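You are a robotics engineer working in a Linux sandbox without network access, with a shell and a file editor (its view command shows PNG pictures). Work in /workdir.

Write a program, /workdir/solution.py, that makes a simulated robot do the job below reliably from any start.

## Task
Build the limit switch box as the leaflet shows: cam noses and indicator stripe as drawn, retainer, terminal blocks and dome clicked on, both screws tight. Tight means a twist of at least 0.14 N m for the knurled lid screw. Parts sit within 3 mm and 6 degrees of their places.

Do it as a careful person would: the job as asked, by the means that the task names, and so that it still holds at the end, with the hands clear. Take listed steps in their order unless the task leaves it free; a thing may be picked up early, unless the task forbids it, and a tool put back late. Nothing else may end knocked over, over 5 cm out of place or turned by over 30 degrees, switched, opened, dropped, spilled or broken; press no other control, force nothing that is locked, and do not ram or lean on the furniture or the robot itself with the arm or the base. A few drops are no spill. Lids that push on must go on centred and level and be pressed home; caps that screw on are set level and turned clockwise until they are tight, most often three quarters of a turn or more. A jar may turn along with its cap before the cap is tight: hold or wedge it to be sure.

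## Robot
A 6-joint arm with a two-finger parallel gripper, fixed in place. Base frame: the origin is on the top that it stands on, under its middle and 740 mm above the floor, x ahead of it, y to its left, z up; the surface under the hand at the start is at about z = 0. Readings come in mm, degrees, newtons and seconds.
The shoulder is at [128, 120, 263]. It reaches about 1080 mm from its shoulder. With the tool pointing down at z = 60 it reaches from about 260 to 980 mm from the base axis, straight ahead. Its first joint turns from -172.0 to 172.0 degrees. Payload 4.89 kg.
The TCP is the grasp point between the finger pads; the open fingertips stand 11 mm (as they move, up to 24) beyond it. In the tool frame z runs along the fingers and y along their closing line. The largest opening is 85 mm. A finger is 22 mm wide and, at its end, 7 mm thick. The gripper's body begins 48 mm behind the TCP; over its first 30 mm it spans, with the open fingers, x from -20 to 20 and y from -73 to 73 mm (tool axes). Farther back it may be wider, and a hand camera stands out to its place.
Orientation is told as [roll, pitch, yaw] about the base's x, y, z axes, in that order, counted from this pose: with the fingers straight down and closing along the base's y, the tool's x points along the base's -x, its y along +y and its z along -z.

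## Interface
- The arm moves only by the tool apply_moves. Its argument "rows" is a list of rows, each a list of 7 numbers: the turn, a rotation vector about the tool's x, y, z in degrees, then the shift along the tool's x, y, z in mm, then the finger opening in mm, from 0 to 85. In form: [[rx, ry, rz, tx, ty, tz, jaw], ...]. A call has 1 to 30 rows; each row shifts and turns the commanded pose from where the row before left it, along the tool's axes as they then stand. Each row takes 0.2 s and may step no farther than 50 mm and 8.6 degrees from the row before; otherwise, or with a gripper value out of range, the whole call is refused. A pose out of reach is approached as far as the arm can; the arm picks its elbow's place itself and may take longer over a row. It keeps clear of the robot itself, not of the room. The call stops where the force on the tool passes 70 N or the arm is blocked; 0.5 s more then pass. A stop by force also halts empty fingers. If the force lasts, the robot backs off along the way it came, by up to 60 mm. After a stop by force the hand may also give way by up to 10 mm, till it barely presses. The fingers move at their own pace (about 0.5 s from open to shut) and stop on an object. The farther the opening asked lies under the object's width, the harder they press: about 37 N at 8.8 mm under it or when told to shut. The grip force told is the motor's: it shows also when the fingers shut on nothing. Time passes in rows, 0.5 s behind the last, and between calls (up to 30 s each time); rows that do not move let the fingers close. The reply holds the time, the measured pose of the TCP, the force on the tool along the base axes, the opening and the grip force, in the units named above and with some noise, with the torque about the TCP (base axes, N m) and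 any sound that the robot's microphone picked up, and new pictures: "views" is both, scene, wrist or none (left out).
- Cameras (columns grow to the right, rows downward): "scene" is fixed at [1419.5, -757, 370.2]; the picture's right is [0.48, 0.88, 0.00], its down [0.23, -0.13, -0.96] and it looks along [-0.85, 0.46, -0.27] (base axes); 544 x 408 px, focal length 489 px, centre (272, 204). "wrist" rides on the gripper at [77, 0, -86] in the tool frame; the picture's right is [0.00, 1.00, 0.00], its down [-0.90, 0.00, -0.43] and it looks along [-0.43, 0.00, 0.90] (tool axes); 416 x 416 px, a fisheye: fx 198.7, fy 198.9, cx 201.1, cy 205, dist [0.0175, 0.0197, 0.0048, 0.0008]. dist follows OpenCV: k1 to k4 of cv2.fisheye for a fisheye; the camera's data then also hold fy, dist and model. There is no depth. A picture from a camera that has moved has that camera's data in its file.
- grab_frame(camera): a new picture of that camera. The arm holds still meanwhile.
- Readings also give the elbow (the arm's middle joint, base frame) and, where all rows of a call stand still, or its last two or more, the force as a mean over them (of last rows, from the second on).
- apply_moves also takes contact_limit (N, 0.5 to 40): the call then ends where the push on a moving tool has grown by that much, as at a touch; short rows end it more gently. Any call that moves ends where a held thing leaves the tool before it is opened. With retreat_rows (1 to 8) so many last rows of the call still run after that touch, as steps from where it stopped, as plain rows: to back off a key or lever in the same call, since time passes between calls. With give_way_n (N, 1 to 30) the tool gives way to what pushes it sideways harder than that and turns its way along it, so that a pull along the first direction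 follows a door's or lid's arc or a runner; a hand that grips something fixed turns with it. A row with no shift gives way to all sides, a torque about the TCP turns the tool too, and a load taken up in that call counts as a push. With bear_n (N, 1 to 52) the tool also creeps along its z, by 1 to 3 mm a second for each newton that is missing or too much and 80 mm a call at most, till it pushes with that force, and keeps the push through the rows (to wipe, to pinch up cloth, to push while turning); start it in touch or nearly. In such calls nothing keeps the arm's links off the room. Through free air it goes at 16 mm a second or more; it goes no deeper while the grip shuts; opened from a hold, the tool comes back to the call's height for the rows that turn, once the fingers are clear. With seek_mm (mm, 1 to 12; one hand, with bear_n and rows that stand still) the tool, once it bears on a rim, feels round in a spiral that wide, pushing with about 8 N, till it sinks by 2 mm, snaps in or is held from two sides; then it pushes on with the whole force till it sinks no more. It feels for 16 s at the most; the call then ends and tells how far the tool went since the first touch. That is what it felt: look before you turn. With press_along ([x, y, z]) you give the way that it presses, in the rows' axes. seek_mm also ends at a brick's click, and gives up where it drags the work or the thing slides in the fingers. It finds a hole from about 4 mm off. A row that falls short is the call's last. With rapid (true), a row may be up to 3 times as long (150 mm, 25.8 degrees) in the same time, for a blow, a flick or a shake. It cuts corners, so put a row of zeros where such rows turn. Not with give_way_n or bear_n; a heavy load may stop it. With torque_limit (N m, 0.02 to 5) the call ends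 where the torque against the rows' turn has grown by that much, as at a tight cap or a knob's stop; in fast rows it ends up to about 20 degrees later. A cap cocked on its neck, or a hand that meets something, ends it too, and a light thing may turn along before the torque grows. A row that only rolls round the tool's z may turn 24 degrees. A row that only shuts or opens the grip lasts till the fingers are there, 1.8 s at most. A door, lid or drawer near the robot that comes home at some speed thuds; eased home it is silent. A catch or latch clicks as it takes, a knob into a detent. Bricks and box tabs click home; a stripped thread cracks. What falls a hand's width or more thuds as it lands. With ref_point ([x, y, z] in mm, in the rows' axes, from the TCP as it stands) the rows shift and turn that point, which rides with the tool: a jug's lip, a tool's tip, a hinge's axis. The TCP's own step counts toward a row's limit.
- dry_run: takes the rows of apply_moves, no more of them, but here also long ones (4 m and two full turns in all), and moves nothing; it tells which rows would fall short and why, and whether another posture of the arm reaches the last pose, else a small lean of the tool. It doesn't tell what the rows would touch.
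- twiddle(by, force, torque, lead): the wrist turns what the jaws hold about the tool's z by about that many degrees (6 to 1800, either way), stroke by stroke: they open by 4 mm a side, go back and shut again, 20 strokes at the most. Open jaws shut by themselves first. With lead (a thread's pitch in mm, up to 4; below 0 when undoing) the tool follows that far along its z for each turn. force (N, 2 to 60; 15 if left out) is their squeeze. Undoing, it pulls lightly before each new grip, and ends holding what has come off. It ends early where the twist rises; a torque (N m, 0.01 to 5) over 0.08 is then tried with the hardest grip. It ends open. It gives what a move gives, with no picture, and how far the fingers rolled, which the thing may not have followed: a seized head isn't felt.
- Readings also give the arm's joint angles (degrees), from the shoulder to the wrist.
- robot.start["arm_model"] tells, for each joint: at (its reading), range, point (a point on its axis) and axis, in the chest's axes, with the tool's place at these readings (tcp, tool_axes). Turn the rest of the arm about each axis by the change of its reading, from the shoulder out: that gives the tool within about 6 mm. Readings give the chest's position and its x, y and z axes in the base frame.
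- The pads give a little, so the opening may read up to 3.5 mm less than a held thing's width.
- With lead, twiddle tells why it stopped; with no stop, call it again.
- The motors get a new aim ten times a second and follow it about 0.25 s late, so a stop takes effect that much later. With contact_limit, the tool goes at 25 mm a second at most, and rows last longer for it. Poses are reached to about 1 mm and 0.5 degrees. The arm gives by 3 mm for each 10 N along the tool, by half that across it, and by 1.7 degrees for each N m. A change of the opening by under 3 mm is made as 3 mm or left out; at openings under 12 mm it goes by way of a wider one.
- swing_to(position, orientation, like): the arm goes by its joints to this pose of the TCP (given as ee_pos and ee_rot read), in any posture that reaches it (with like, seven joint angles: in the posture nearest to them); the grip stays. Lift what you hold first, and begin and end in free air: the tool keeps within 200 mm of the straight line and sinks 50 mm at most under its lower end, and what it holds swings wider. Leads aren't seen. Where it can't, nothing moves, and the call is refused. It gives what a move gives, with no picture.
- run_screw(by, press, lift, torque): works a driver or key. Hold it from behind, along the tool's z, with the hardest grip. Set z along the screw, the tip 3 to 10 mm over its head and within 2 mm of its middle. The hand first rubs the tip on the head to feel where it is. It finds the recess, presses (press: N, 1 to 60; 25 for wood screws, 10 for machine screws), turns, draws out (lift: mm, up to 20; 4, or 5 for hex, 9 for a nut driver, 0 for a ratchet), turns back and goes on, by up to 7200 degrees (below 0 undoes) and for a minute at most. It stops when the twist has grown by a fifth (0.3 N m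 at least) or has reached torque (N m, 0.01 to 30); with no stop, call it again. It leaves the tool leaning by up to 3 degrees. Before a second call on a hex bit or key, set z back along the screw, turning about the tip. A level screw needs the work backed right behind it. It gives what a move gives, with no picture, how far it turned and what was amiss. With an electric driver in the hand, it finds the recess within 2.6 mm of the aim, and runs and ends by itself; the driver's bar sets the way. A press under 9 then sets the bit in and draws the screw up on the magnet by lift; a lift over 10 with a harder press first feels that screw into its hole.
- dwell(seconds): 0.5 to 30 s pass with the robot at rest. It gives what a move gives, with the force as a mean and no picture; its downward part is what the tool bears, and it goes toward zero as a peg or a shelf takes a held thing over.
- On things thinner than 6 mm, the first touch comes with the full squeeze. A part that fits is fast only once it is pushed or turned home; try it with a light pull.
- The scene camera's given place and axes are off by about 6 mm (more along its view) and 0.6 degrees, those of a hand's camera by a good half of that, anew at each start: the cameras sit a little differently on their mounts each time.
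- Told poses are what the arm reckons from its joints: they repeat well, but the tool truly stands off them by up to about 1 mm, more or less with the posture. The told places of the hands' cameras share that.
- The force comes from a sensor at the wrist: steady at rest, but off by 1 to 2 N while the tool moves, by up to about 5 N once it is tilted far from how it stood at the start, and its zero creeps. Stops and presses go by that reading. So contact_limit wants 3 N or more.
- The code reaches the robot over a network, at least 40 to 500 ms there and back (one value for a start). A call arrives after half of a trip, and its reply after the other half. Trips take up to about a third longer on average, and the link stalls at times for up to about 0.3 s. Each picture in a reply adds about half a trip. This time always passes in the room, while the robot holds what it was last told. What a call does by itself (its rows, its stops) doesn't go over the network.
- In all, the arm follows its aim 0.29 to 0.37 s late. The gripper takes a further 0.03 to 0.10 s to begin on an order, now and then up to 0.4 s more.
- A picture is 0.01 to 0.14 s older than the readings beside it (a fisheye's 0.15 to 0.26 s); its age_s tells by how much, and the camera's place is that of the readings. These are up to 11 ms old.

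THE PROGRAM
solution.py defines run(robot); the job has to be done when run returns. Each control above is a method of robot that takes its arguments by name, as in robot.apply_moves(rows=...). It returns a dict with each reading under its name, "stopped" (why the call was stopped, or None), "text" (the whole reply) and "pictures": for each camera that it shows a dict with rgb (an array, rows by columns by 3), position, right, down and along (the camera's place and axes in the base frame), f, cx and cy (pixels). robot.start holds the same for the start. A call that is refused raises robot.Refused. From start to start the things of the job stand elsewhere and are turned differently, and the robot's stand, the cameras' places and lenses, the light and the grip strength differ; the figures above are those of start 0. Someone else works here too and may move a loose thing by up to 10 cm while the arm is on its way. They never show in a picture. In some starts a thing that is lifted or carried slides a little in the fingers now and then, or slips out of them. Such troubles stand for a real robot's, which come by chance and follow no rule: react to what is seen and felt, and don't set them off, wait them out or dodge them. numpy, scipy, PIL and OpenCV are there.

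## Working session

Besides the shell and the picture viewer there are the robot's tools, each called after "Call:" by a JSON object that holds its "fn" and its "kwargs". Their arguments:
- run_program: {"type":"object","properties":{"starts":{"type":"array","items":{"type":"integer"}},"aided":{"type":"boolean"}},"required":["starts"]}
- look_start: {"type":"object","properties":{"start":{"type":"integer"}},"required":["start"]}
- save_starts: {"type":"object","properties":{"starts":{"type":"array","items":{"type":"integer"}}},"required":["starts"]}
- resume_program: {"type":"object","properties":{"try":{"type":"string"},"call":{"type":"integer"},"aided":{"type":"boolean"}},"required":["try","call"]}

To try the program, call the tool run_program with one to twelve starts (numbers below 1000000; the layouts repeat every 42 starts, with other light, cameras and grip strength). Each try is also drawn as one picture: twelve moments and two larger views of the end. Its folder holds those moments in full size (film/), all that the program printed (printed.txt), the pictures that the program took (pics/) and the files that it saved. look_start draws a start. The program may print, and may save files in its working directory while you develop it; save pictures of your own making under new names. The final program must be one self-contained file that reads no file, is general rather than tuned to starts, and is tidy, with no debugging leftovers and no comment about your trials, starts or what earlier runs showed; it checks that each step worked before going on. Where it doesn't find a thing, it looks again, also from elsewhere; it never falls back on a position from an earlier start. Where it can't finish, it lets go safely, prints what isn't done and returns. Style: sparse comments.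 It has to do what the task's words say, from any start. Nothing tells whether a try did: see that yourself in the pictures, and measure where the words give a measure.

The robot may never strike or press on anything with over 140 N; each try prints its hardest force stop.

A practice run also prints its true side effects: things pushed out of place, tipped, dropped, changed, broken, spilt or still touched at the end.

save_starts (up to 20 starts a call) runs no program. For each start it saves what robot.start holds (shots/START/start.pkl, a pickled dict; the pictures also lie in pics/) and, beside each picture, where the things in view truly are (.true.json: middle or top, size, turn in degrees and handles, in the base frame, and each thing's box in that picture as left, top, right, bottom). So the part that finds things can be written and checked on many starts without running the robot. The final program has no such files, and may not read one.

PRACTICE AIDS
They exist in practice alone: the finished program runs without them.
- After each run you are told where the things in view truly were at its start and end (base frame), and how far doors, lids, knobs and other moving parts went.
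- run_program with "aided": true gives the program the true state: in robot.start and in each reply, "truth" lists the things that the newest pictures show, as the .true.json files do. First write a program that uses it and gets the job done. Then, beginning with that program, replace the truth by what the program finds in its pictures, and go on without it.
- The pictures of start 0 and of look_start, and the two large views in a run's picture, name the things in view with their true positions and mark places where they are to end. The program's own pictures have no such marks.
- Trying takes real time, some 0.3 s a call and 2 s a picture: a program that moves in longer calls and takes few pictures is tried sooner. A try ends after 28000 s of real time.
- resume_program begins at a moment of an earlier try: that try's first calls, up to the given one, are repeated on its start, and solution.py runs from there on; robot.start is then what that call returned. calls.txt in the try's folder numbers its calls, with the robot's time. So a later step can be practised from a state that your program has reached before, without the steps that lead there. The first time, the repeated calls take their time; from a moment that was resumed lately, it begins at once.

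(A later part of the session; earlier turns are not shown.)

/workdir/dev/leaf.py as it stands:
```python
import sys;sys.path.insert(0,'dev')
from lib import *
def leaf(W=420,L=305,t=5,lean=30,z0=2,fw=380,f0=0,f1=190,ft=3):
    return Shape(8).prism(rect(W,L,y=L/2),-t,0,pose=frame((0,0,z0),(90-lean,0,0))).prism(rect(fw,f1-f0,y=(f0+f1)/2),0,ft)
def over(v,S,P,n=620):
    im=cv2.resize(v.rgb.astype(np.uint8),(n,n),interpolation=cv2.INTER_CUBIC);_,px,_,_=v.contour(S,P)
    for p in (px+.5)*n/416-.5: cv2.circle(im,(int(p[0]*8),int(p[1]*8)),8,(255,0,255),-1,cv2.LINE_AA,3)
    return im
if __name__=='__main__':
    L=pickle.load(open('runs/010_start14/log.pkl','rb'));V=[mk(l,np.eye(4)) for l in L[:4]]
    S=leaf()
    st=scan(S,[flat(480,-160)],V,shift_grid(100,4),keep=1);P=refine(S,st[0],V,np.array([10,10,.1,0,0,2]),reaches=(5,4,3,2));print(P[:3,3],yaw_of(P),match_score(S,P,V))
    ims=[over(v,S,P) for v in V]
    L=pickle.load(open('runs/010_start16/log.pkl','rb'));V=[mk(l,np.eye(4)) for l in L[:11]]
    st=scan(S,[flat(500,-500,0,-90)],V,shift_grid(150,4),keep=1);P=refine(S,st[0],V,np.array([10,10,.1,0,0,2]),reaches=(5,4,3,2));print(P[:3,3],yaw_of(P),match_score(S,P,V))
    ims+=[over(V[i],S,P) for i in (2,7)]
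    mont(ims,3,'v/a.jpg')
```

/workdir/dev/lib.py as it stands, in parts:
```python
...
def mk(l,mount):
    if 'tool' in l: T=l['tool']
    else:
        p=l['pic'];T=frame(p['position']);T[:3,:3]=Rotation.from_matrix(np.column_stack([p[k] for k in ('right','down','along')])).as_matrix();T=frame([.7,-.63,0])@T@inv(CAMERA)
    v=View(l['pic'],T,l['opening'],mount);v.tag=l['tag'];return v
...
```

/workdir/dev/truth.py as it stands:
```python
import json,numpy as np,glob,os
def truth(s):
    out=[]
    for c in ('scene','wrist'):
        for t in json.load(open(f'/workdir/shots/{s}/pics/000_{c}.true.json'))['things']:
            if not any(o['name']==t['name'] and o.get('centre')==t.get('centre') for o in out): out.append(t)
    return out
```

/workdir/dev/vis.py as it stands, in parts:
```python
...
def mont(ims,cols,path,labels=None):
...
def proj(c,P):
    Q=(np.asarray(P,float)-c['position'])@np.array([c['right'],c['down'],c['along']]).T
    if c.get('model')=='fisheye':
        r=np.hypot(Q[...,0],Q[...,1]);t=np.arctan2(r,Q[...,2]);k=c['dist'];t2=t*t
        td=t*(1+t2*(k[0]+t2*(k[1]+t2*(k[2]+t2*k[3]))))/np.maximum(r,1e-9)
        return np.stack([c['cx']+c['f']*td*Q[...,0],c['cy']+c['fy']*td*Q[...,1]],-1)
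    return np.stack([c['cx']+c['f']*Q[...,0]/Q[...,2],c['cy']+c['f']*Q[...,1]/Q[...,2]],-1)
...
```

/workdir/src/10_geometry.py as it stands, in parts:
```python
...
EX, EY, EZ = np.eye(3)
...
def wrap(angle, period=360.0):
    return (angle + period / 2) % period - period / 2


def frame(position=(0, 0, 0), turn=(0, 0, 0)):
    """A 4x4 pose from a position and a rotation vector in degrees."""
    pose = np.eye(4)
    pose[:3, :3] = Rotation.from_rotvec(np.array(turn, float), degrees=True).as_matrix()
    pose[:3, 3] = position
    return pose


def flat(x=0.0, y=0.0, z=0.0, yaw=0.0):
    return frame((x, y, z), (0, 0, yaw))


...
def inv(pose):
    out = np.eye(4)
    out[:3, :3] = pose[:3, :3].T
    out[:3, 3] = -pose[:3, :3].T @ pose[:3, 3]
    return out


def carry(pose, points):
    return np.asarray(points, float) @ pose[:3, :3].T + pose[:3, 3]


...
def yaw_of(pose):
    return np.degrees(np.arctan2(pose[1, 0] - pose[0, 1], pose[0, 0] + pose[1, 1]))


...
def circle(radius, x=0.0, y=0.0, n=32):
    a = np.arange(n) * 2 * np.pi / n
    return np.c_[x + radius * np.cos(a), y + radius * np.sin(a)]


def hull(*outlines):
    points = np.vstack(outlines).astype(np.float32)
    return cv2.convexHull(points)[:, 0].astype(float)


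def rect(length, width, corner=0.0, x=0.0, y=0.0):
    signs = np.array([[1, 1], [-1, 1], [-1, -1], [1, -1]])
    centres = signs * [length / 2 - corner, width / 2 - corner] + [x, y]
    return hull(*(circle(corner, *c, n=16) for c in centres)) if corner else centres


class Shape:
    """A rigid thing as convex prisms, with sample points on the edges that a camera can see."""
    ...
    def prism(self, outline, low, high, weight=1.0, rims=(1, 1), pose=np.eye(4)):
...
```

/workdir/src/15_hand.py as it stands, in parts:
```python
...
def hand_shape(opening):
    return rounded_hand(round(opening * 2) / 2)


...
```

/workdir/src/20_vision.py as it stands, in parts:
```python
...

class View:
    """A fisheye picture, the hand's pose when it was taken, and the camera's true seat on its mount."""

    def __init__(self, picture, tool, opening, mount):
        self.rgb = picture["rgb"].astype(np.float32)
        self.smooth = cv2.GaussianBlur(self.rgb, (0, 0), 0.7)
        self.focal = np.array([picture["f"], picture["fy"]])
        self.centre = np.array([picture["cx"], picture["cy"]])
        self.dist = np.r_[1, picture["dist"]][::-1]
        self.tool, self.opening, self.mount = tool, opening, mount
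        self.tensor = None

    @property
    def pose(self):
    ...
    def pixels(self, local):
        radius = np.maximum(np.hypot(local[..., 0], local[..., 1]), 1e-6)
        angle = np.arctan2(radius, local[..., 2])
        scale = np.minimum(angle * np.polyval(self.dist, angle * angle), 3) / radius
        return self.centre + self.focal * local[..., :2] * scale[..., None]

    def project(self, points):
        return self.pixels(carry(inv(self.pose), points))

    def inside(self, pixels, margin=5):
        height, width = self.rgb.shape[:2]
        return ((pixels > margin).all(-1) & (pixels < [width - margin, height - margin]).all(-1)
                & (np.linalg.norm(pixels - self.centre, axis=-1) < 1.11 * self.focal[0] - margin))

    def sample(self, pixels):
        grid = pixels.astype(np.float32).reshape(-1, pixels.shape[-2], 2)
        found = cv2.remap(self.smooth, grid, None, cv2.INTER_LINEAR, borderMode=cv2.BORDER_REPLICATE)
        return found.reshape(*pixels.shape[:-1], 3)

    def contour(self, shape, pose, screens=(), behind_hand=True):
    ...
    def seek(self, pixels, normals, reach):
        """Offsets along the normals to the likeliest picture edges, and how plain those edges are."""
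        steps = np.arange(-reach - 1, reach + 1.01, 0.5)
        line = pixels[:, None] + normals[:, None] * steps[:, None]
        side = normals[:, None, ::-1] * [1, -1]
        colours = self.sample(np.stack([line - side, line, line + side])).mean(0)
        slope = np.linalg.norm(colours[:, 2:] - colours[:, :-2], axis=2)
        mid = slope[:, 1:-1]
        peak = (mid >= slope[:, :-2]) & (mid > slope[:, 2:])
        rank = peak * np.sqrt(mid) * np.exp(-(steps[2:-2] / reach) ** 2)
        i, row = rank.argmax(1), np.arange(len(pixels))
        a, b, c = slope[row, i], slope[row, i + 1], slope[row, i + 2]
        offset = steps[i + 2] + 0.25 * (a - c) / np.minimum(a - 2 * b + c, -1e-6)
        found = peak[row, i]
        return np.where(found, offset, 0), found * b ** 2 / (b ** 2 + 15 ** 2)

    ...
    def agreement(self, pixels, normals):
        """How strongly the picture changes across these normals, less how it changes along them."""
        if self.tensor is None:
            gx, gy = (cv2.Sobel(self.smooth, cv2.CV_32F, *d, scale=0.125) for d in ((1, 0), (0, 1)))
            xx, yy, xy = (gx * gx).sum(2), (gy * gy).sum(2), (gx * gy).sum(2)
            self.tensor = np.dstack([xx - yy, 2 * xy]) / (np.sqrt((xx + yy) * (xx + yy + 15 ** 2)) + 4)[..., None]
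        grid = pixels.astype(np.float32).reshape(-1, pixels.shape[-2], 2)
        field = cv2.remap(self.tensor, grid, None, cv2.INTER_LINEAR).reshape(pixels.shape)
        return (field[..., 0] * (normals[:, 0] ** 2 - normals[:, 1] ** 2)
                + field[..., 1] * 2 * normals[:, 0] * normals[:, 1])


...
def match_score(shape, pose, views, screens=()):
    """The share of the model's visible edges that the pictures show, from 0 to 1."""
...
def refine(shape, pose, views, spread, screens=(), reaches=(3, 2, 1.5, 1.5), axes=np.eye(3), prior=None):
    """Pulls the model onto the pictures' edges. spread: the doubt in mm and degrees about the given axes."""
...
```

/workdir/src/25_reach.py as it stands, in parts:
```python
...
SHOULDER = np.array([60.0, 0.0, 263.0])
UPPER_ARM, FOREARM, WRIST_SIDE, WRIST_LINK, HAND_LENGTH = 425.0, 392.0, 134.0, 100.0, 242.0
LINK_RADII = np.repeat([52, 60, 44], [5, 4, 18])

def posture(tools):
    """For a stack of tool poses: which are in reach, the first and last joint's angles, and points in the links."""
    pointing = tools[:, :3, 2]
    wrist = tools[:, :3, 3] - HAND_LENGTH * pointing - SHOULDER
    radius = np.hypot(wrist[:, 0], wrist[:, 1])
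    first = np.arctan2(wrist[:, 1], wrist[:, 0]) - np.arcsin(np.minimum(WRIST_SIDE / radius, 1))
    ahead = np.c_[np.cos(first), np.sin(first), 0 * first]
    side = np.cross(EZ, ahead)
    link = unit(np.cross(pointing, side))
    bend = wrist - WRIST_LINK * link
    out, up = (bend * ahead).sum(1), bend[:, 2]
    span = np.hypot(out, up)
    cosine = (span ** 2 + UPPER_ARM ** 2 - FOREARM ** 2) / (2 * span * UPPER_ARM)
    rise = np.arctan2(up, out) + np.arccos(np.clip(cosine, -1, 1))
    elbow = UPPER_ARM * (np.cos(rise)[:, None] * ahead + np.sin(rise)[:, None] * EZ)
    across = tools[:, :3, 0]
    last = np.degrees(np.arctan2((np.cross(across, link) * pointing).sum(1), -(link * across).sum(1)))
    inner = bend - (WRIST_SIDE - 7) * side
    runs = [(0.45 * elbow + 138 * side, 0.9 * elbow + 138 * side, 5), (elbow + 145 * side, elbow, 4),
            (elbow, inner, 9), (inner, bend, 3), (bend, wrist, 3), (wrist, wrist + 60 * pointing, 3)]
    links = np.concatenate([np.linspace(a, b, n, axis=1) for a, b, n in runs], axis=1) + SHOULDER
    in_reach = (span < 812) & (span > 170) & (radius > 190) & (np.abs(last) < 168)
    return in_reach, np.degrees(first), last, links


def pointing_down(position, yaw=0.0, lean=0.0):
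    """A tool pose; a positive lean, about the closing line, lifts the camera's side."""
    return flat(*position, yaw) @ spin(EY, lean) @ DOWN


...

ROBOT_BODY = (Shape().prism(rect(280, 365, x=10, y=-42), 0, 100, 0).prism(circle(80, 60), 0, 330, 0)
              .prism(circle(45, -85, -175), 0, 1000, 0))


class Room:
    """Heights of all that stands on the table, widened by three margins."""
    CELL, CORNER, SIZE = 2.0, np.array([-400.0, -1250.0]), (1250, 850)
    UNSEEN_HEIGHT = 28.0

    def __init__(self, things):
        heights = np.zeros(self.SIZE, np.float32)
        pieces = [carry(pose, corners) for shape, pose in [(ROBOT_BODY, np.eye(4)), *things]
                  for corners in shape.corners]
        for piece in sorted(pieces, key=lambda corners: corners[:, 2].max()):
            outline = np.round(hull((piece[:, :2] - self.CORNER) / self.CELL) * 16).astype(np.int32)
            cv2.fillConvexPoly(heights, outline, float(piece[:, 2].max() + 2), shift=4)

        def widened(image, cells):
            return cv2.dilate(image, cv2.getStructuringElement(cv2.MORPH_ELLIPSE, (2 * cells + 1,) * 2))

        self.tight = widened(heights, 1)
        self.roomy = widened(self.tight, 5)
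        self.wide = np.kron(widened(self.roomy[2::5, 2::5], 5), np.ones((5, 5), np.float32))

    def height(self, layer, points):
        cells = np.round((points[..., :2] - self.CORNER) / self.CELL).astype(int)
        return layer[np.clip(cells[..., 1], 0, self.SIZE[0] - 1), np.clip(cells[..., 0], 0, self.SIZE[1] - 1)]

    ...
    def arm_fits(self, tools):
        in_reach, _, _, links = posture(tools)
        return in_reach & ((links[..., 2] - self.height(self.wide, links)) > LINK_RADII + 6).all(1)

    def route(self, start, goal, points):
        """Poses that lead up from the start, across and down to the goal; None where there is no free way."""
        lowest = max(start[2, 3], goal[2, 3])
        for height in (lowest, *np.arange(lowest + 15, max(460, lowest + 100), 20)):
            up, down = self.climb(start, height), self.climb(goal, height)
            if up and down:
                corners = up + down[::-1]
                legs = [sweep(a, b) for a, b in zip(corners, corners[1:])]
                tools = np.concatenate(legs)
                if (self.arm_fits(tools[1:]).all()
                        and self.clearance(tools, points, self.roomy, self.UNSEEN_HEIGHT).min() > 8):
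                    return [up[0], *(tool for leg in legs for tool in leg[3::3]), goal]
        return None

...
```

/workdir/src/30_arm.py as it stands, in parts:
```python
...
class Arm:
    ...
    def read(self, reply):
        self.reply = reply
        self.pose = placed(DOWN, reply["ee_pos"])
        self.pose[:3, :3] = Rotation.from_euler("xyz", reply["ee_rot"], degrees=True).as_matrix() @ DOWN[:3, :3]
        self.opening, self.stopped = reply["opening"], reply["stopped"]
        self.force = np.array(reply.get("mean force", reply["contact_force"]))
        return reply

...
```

```bash
cd /workdir; cat >> src/12_parts.py <<'E'


# The leaflet's origin is the middle of its lower edge; it faces -y.
BOARD = frame((0, 0, 2), (60, 0, 0))
BOARD_SIZE = np.array([420.0, 305.0])
LEAFLET = Shape(8.0).prism(rect(*BOARD_SIZE, y=152.5), -5, 0, pose=BOARD).prism(rect(420, 185, y=97.5), 0, 3)


def leaflet_bulk():
    """The leaflet in small pieces, so that heights and silhouettes follow it closely."""
    shape = Shape().prism(rect(330, 50, y=170), 0, 70, 0)
    for x in np.linspace(-157.5, 157.5, 4):
        shape.prism(rect(105, 190, x=x, y=95), 0, 4, 0)
        for y in np.arange(12.7, 305, 25.4):
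            shape.prism(rect(105, 25.4, x=x, y=y), -6, 0, 0, pose=BOARD)
    return shape


LEAFLET_BULK = leaflet_bulk()
E
python3 - <<'E'
s=open('/workdir/src/20_vision.py').read()
s=s.replace('''        self.tensor = None

''','''
''',1)
s=s.replace('''    def sample(self, pixels):
        grid = pixels.astype(np.float32).reshape(-1, pixels.shape[-2], 2)
        found = cv2.remap(self.smooth, grid, None, cv2.INTER_LINEAR, borderMode=cv2.BORDER_REPLICATE)
        return found.reshape(*pixels.shape[:-1], 3)
''','''    def silhouette(self, shape, pose, margin=0):
        mask = np.zeros(self.rgb.shape[:2], np.uint8)
        for corners in shape.corners:
            low, high = np.split(corners, 2)
            points = np.vstack([corners, (low + high) / 2, (corners + np.roll(corners, 1, 0)) / 2])
            local = carry(inv(self.pose) @ pose, points)
            if local[:, 2].max() > 0:
                local[:, 2] = np.maximum(local[:, 2], 1)
                cv2.fillConvexPoly(mask, np.round(hull(self.pixels(local))).astype(np.int32), 1)
        return widened(mask, margin) > 0

    @functools.cached_property
    def clear(self):
        """The pixels that show the room and not the hand."""
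        rows, columns = np.indices(self.rgb.shape[:2])
        hand = self.silhouette(hand_shape(self.opening), self.tool, 9)
        return self.inside(np.dstack([columns, rows]), 3) & ~hand & (rows < self.centre[1] + 110)

    @functools.cached_property
    def tensor(self):
        gx, gy = (cv2.Sobel(self.smooth, cv2.CV_32F, *d, scale=0.125) for d in ((1, 0), (0, 1)))
        xx, yy, xy = (gx * gx).sum(2), (gy * gy).sum(2), (gx * gy).sum(2)
        return np.dstack([xx - yy, 2 * xy]) / (np.sqrt((xx + yy) * (xx + yy + 15 ** 2)) + 4)[..., None]
''')
s=s.replace("colours = self.sample(np.stack([line - side, line, line + side])).mean(0)","colours = sample(self.smooth, np.stack([line - side, line, line + side])).mean(0)")
a=s.index("        if self.tensor is None:");b=s.index("        return (field[..., 0]")
s=s[:a]+"        field = sample(self.tensor, pixels)\n"+s[b:]
s=s.replace('''class View:''','''def sample(image, pixels):
    """The image's values at pixel places, zero outside it."""
    places = pixels.reshape(-1, 2).astype(np.float32)
    width = min(len(places), 4096)
    grid = np.resize(places, (-(-len(places) // width), width, 2))
    values = cv2.remap(image, grid, None, cv2.INTER_LINEAR).reshape(-1, *image.shape[2:])
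    return values[:len(places)].reshape(pixels.shape[:-1] + image.shape[2:])


def widened(image, cells):
    return cv2.dilate(image, cv2.getStructuringElement(cv2.MORPH_ELLIPSE, (2 * cells + 1,) * 2))


class View:''',1)
open('/workdir/src/20_vision.py','w').write(s)

s=open('/workdir/src/25_reach.py').read()
s=s.replace("LINK_RADII = np.repeat([52, 60, 44], [5, 4, 18])","LINK_RADII = np.repeat([60, 50, 56, 39, 41, 41, 42], [2, 10, 5, 12, 5, 4, 4])")
a=s.index("    inner = bend");b=s.index("    links = np.concatenate")
s=s[:a]+'''    inner = bend - 127 * side
    runs = [(130 * side, 158 * side, 2), (0.1 * elbow + 138 * side, 0.94 * elbow + 138 * side, 10),
            (elbow + 150 * side, elbow + 27 * side, 5), (elbow + 7 * side, inner, 12), (inner - 20 * side, bend, 5),
            (bend - 20 * link, wrist - 20 * link, 4), (wrist - 20 * pointing, wrist + 70 * pointing, 4)]
'''+s[b:]
a=s.index("ROBOT_BODY =");b=s.index("    def height(self")
s=s[:a]+'''ROBOT_BODY = (Shape().prism(rect(280, 365, x=10, y=-42), 0, 100, 0).prism(circle(80, 60), 0, 330, 0)
              .prism(circle(45, -85, -175), 0, 1000, 0))


class Room:
    """Heights of all that stands on the table, widened by margins for the fingers, for travel and for the links."""
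    CELL, CORNER, SIZE = 2.0, np.array([-400.0, -1250.0]), (1250, 850)
    UNSEEN_HEIGHT = 28.0

    def __init__(self, things, leaflet=None):
        self.leaflet = leaflet
        heights = self.paint([(ROBOT_BODY, np.eye(4)), *things])
        self.wide = np.kron(widened(widened(heights, 3)[2::5, 2::5], 4), np.ones((5, 5), np.float32))
        if leaflet is not None:
            heights = np.maximum(heights, widened(self.paint([(LEAFLET_BULK, leaflet)]), 2))
        self.tight = widened(heights, 1)
        self.roomy = widened(self.tight, 4)

    def paint(self, things):
        heights = np.zeros(self.SIZE, np.float32)
        pieces = [carry(pose, corners) for shape, pose in things for corners in shape.corners]
        for piece in sorted(pieces, key=lambda corners: corners[:, 2].max()):
            outline = np.round(hull((piece[:, :2] - self.CORNER) / self.CELL) * 16).astype(np.int32)
            cv2.fillConvexPoly(heights, outline, float(piece[:, 2].max() + 2), shift=4)
        return heights

'''+s[b:]
a=s.index("        return in_reach & ((links");b=s.index("    def route(")
s=s[:a]+'''        over = links[..., 2] - self.height(self.wide, links) - LINK_RADII
        fits = in_reach & (over[:, 5:] > 6).all(1)
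        if self.leaflet is not None:
            local = carry(inv(self.leaflet @ BOARD), links) - [0, BOARD_SIZE[1] / 2, -2.5]
            beside = np.maximum(np.abs(local) - [*BOARD_SIZE / 2, 2.5], 0)
            fits &= (np.linalg.norm(beside, axis=2) > LINK_RADII + 11).all(1)
        return fits

'''+s[b:]
open('/workdir/src/25_reach.py','w').write(s)
E
cat > src/40_find.py <<'E'


# ---------------------------------------------------------------- finding the large things

def tones(rgb):
    """Lightness, and how much greener and bluer than red a colour is, on a log scale."""
    red, green, blue = np.moveaxis(np.log(rgb + 14), -1, 0)
    return np.stack([(red + green + blue) / 3, green - red, blue - red], -1)


def table_tint(views):
    """The table's colour under this light: it is the bluest large thing in view."""
    seen = np.vstack([tones(cv2.blur(view.rgb, (5, 5)))[view.clear & (view.rgb.max(2) < 253)] for view in views])
    seen = seen[(seen[:, 0] > 4.3) & (seen[:, 2] > seen[:, 1] + 0.03)]
    return np.median(seen[seen[:, 2] > 0.7 * np.percentile(seen[:, 2], 85)], axis=0) * [0, 1, 1]


def paleness(view, tint):
    """1 where the picture is white or grey, -1 where it is coloured or black, 0 where the robot hides the room."""
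    light, green, blue = np.moveaxis(tones(view.smooth) - tint, -1, 0)
    pale = np.min([(-0.2 - blue) / 0.06, (-0.1 - green) / 0.05, (blue + 0.75) / 0.1, (light - 4.0) / 0.2], axis=0)
    known = view.clear & ~view.silhouette(ROBOT_BODY, np.eye(4), 3)
    return (np.clip(pale, -1, 1) * known).astype(np.float32)


def leaflet_scores(guesses, views, maps, margin):
    """For rows of x, y and yaw: how pale the pictures are within the leaflet's outline and not around it."""
    across, up = np.linspace(-210 + margin, 210 - margin, 5), np.linspace(margin, 305 - margin, 4)
    within = np.vstack([carry(BOARD, [(x, y, 0) for x in across for y in up]), [(x, 190 - margin, 0) for x in across]])
    rim = [(x, 305 + margin, 0) for x in across] + [(s * (210 + margin), y, 0) for s in (1, -1) for y in up]
    around = np.vstack([carry(BOARD, rim), [(x, y, 0) for x in across for y in (-margin, 190 + margin)]])
    points = np.vstack([within, around])
    sign = np.repeat([1, -1], [len(within), len(around)])
    poses = np.tile(np.eye(4), (len(guesses), 1, 1))
    poses[:, :3, :3] = Rotation.from_rotvec(guesses[:, 2:] * EZ, degrees=True).as_matrix()
    poses[:, :2, 3] = guesses[:, :2]
    world = points @ poses[:, :3, :3].transpose(0, 2, 1) + poses[:, None, :3, 3]
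    total = 0
    for view, pale in zip(views, maps):
        values = sample(pale, view.project(world)) * sign
        # The foot hides the surroundings of the board, and the board those of the foot.
        eye = ((view.eye - poses[:, :3, 3])[:, None] @ poses[:, :3, :3])
        hidden = np.zeros(values.shape, bool)
        for plane, depth in ((BOARD, 305), (np.eye(4), 190)):
            start, end = carry(inv(plane), eye), carry(inv(plane), points)
            hit = start + (end - start) * (start[..., 2:] / (start[..., 2:] - end[:, 2:] + 1e-6))
            hidden |= (np.abs(hit[..., 0]) < 210) & (np.abs(hit[..., 1] - depth / 2) < depth / 2)
        total += (values * ((sign > 0) | ~hidden)).sum(1)
    return total


def best_apart(guesses, scores, count, spacing):
    """The best rows of x, y and yaw that differ from each other by the spacing."""
    chosen = []
    for guess in guesses[np.argsort(-scores)[:3000]]:
        if len(chosen) < count and all((np.abs(wrap(guess - other, [1e5, 1e5, 360])) > spacing).any()
                                       for other in chosen):
            chosen.append(guess)
    return np.array(chosen)


def find_leaflet(views, tint):
    pale = [paleness(view, tint) for view in views]
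    guesses = np.array(list(itertools.product(range(100, 1000, 45), range(-900, 800, 45), range(0, 360, 15))), float)
    step = np.array([45, 45, 15])
    for blur, margin, count in ((6, 45, 24), (4, 25, 10), (2, 12, 5), (1, 6, 3)):
        maps = [cv2.GaussianBlur(image, (0, 0), blur) for image in pale]
        chosen = best_apart(guesses, leaflet_scores(guesses, views, maps, margin), count, step * 1.5)
        step = step / 2.5
        guesses = (chosen[:, None] + np.array(list(itertools.product(range(-3, 4), repeat=3))) * step).reshape(-1, 3)
    fits = [refine(LEAFLET, flat(x, y, 0, yaw), views, np.array([10, 10, 0.1, 0, 0, 3]), reaches=(5, 4, 3, 2, 2))
            for x, y, yaw in chosen]
    return max(((pose, match_score(LEAFLET, pose, views)) for pose in fits), key=lambda fit: fit[1])
E
cat > dev/t_leaf.py <<'E'
import sys;sys.path.insert(0,'dev')
from lib import *
from truth import truth
from leaf import over
ims=[];lab=[];out={}
for s in range(42):
    d=pickle.load(open(f'shots/{s}/start.pkl','rb'));v=View(d['pictures']['wrist'],pointing_down(d['ee_pos']),85,np.eye(4))
    t=time.time();tint=table_tint([v]);P,sc=find_leaflet([v],tint)
    sh=[t for t in truth(s) if t['name']=='cam shaft'][0];H=flat(*sh['centre'][:2],0,sh['yaw'])@flat(-165,-115);r=inv(H)@P
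    c=carry(P@BOARD,[(-210,305,0),(210,305,0)]);print(s,tint[1:],r[:2,3].round(),round(yaw_of(r),1),round(sc,2),int(np.linalg.norm(c-SHOULDER,axis=1).min()),round(time.time()-t,1),end='\n' if s%2 else ' | ')
    ims.append(over(v,LEAFLET,P,270));lab.append(s);out[s]=(P,sc)
mont(ims,7,'v/a.jpg',lab);pickle.dump(out,open('dev/leaflets.pkl','wb'))
E
python3 dev/t_leaf.py
```

```text
Traceback (most recent call last):
  File "/workdir/dev/t_leaf.py", line 8, in <module>
    t=time.time();tint=table_tint([v]);P,sc=find_leaflet([v],tint)
                                            ~~~~~~~~~~~~^^^^^^^^^^
  File "/workdir/src/40_find.py", line 68, in find_leaflet
    chosen = best_apart(guesses, leaflet_scores(guesses, views, maps, margin), count, step * 1.5)
  File "/workdir/src/40_find.py", line 56, in best_apart
    if len(chosen) < count and all((np.abs(wrap(guess - other, [1e5, 1e5, 360])) > spacing).any()
                               ~~~^^^^^^^^^^^^^^^^^^^^^^^^^^^^^^^^^^^^^^^^^^^^^^^^^^^^^^^^^^^^^^^
  File "/workdir/src/40_find.py", line 56, in <genexpr>
    if len(chosen) < count and all((np.abs(wrap(guess - other, [1e5, 1e5, 360])) > spacing).any()
                                           ~~~~^^^^^^^^^^^^^^^^^^^^^^^^^^^^^^^^
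  File "/workdir/src/10_geometry.py", line 20, in wrap
    return (angle + period / 2) % period - period / 2
                    ~~~~~~~^~~
TypeError: unsupported operand type(s) for /: 'list' and 'int'
```

```bash
cd /workdir; python3 - <<'E'
s=open('/workdir/src/40_find.py').read()
a=s.index("    chosen = []");b=s.index("def find_leaflet")
s=s[:a]+'''    chosen, left = [], guesses[np.argsort(-scores)]
    while len(left) and len(chosen) < count:
        chosen.append(left[0])
        left = left[(np.abs(np.c_[left[:, :2] - left[0, :2], wrap(left[:, 2] - left[0, 2])]) > spacing).any(1)]
    return np.array(chosen)


'''+s[b:]
open('/workdir/src/40_find.py','w').write(s)
E
python3 dev/t_leaf.py
```

```text
0 [0.21 0.41] [ -1. 237.] -2.6 0.74 296 0.4 | 1 [0.14 0.24] [-105.  230.] 1.6 0.56 121 0.3
2 [0.14 0.24] [-140.  197.] -8.4 0.58 174 0.3 | 3 [0.18 0.34] [ 92. 294.] 43.1 0.15 280 0.3
4 [0.14 0.27] [-12. 227.] -1.1 0.75 221 0.3 | 5 [0.19 0.34] [ 46. 230.] -1.8 0.78 337 0.4
6 [0.19 0.33] [-75. 228.] -1.6 0.74 219 0.4 | 7 [0.25 0.45] [ 41. 228.] -5.4 0.43 287 0.4
8 [0.2  0.39] [-80. 340.] -95.2 0.17 487 0.4 | 9 [0.16 0.29] [117. 236.] 5.2 0.7 304 0.4
10 [0.16 0.3 ] [-75. 237.] -0.2 0.86 250 0.4 | 11 [0.19 0.35] [ 51. 230.] -2.6 0.66 201 0.4
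12 [0.41 0.74] [-32. 234.] -0.2 0.76 199 0.4 | 13 [0.2  0.36] [ 290. -432.] 179.8 0.36 680 0.4
14 [0.19 0.33] [-78.  92.] -1.0 0.72 206 0.4 | 15 [0.2  0.38] [ 44. 242.] 3.6 0.56 264 0.4
16 [0.23 0.39] [-59. 195.] -9.0 0.88 698 0.4 | 17 [0.15 0.25] [-83. 188.] 4.5 0.7 191 0.4
18 [0.17 0.28] [ -8. 236.] 1.4 0.71 275 0.4 | 19 [0.2  0.36] [ 39. 253.] 2.4 0.75 322 0.4
20 [0.18 0.33] [-74. 231.] -3.9 0.58 184 0.4 | 21 [0.16 0.29] [-29. 254.] -0.7 0.78 248 0.3
22 [0.15 0.28] [ 89. 154.] -4.8 0.7 249 0.3 | 23 [0.15 0.26] [-33. 201.] -11.4 0.47 261 0.4
24 [0.21 0.41] [ 71. 245.] -0.9 0.69 738 0.4 | 25 [0.22 0.45] [-48. 255.] 167.0 0.14 473 0.3
26 [0.19 0.38] [ 31. 214.] 0.1 0.49 310 0.4 | 27 [0.23 0.43] [ 59. 227.] -0.4 0.71 290 0.3
28 [0.2  0.33] [-323. -430.] 180.0 0.44 903 0.3 | 29 [0.16 0.27] [ 24. 245.] 4.9 0.49 192 0.4
30 [0.17 0.32] [  4. 233.] -3.9 0.59 147 0.4 | 31 [0.11 0.24] [ 17. 217.] 2.2 0.91 305 0.4
32 [0.17 0.39] [-49. 238.] -6.7 0.83 204 0.3 | 33 [0.22 0.43] [ 32. 215.] 3.5 0.7 304 0.3
34 [0.19 0.29] [-124.  225.] 7.2 0.67 90 0.3 | 35 [0.16 0.33] [ 36. 259.] 0.1 0.76 219 0.3
36 [0.19 0.38] [-116.  225.] -0.6 0.75 175 0.3 | 37 [0.14 0.29] [ 60. 230.] -2.6 0.77 348 0.3
38 [0.18 0.33] [-103.  226.] 8.1 0.82 610 0.3 | 39 [0.18 0.31] [-238. -427.] -179.7 0.46 950 0.3
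40 [0.19 0.31] [-17. 232.] -2.0 0.57 269 0.3 | 41 [0.22 0.36] [-186.  264.] -109.7 0.11 419 0.3
```

View /workdir/v/a.jpg

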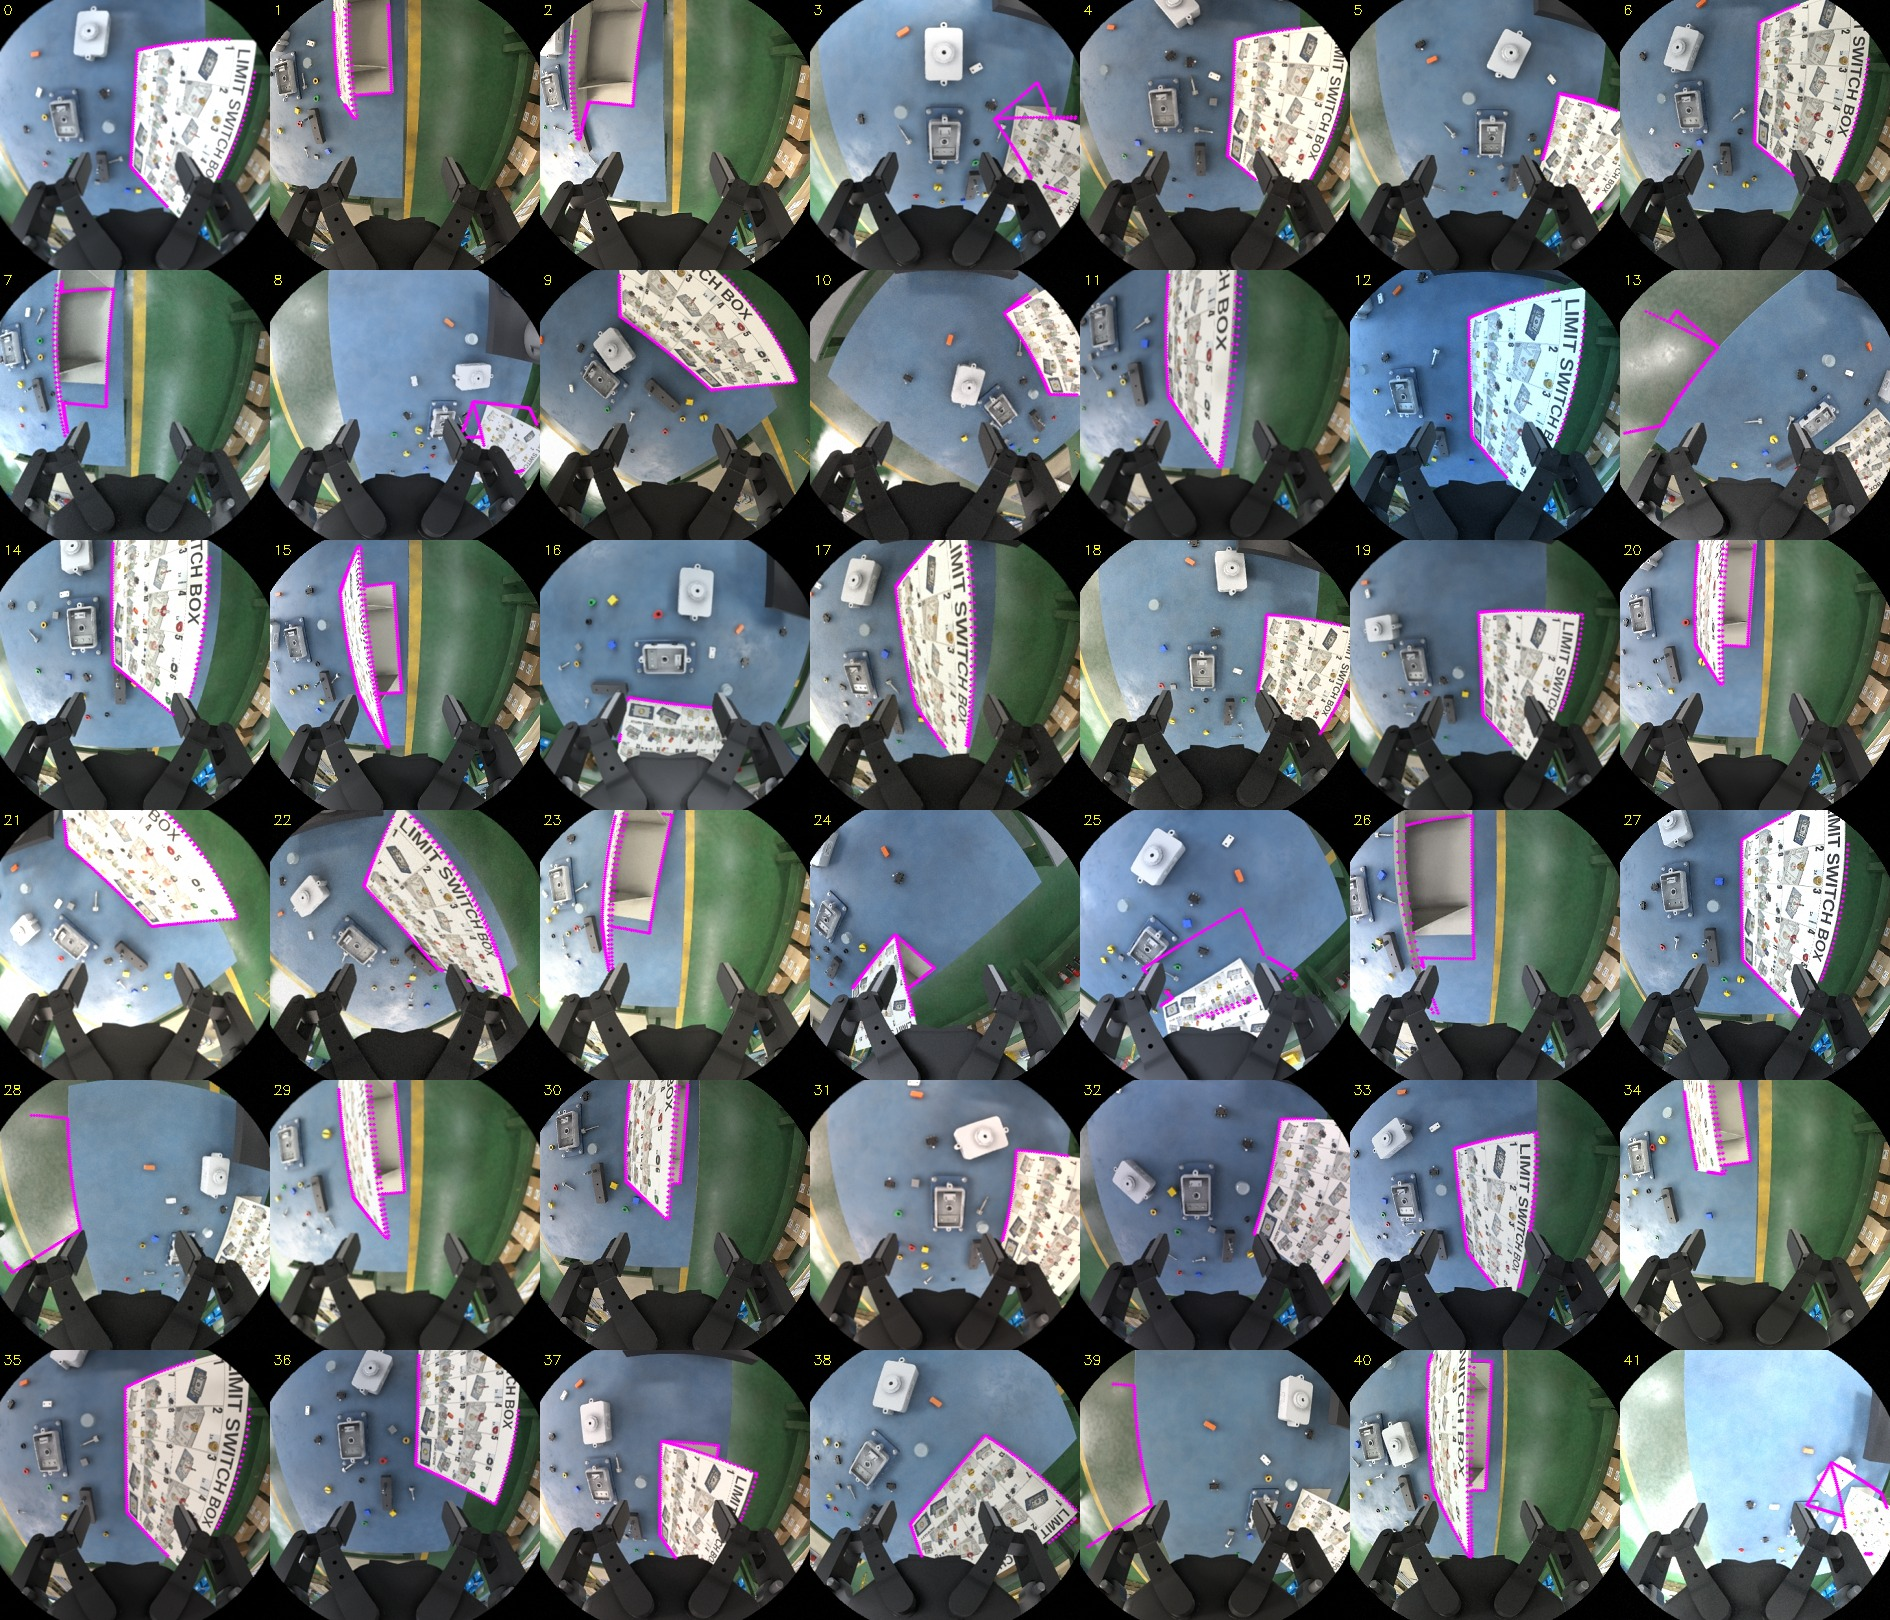

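```bash
cd /workdir; python3 -c "
import sys;sys.path.insert(0,'dev')
from lib import *
from vis import proj
from truth import truth
LF=pickle.load(open('dev/leaflets.pkl','rb'))
ims=[];lab=[]
for s in (1,34,30,2,36,20):
    d=pickle.load(open(f'shots/{s}/start.pkl','rb'));c=d['pictures']['scene'];im=c['rgb'].copy()
    for p in proj(c,carry(LF[s][0]@BOARD,[(-210,305,0),(210,305,0),(-210,0,0),(210,0,0)])): cv2.circle(im,(int(p[0]),int(p[1])),3,(255,0,255),1)
    ims.append(im);lab.append(s)
    print(s,carry(LF[s][0]@BOARD,[(-210,305,0),(-210,0,0)]).round(),sorted(int(posture(np.array([pointing_down(t['centre'])]))[1][0]) for t in truth(s)))
mont(ims,3,'v/a.png',lab)
L=pickle.load(open('runs/010_start14/log.pkl','rb'));V=[mk(l,np.eye(4)) for l in L]
t=table_tint(V[:3])
for vs in (V[:4],V[4:5],V[6:11]):
    P,sc=find_leaflet(vs,t);print(carry(P,[0,95,0]),yaw_of(P),sc)
"
```

```text
1 [[ 181.    7.  266.]
 [ 186. -145.    2.]] [-103, -84, -74, -65, -62, -54, -46, -45, -42, -39, -39, -36, -34, -33, -29, -26]
34 [[ 148.  -20.  266.]
 [ 168. -171.    2.]] [-87, -82, -80, -75, -67, -60, -55, -51, -49, -48, -48, -43, -43, -34, -34, -17]
30 [[ 205.   30.  266.]
 [ 194. -122.    2.]] [-108, -93, -88, -79, -76, -74, -63, -55, -52, -51, -48, -48, -40, -32, -25, -22]
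2 [[224.  58. 266.]
 [202. -92.   2.]] [-96, -67, -64, -63, -63, -60, -54, -44, -40, -37, -37, -32, -31, -28, -28, -22]
36 [[225.  60. 266.]
 [224. -93.   2.]] [-88, -67, -64, -63, -56, -43, -41, -36, -35, -33, -29, -29, -28, -28, -22, -18]
20 [[227.  77. 266.]
 [217. -75.   2.]] [-102, -90, -77, -74, -61, -56, -50, -42, -39, -36, -36, -32, -30, -29, -27, -18]
[472.87 -81.35   0.02] -1.255978917207912 0.6015002074463061
[ 497.36 -791.82    0.  ] 179.47022494308774 0.5782739028624673
[ 529.56 -795.24   -0.02] 179.76972956959233 0.4121831464624686
```

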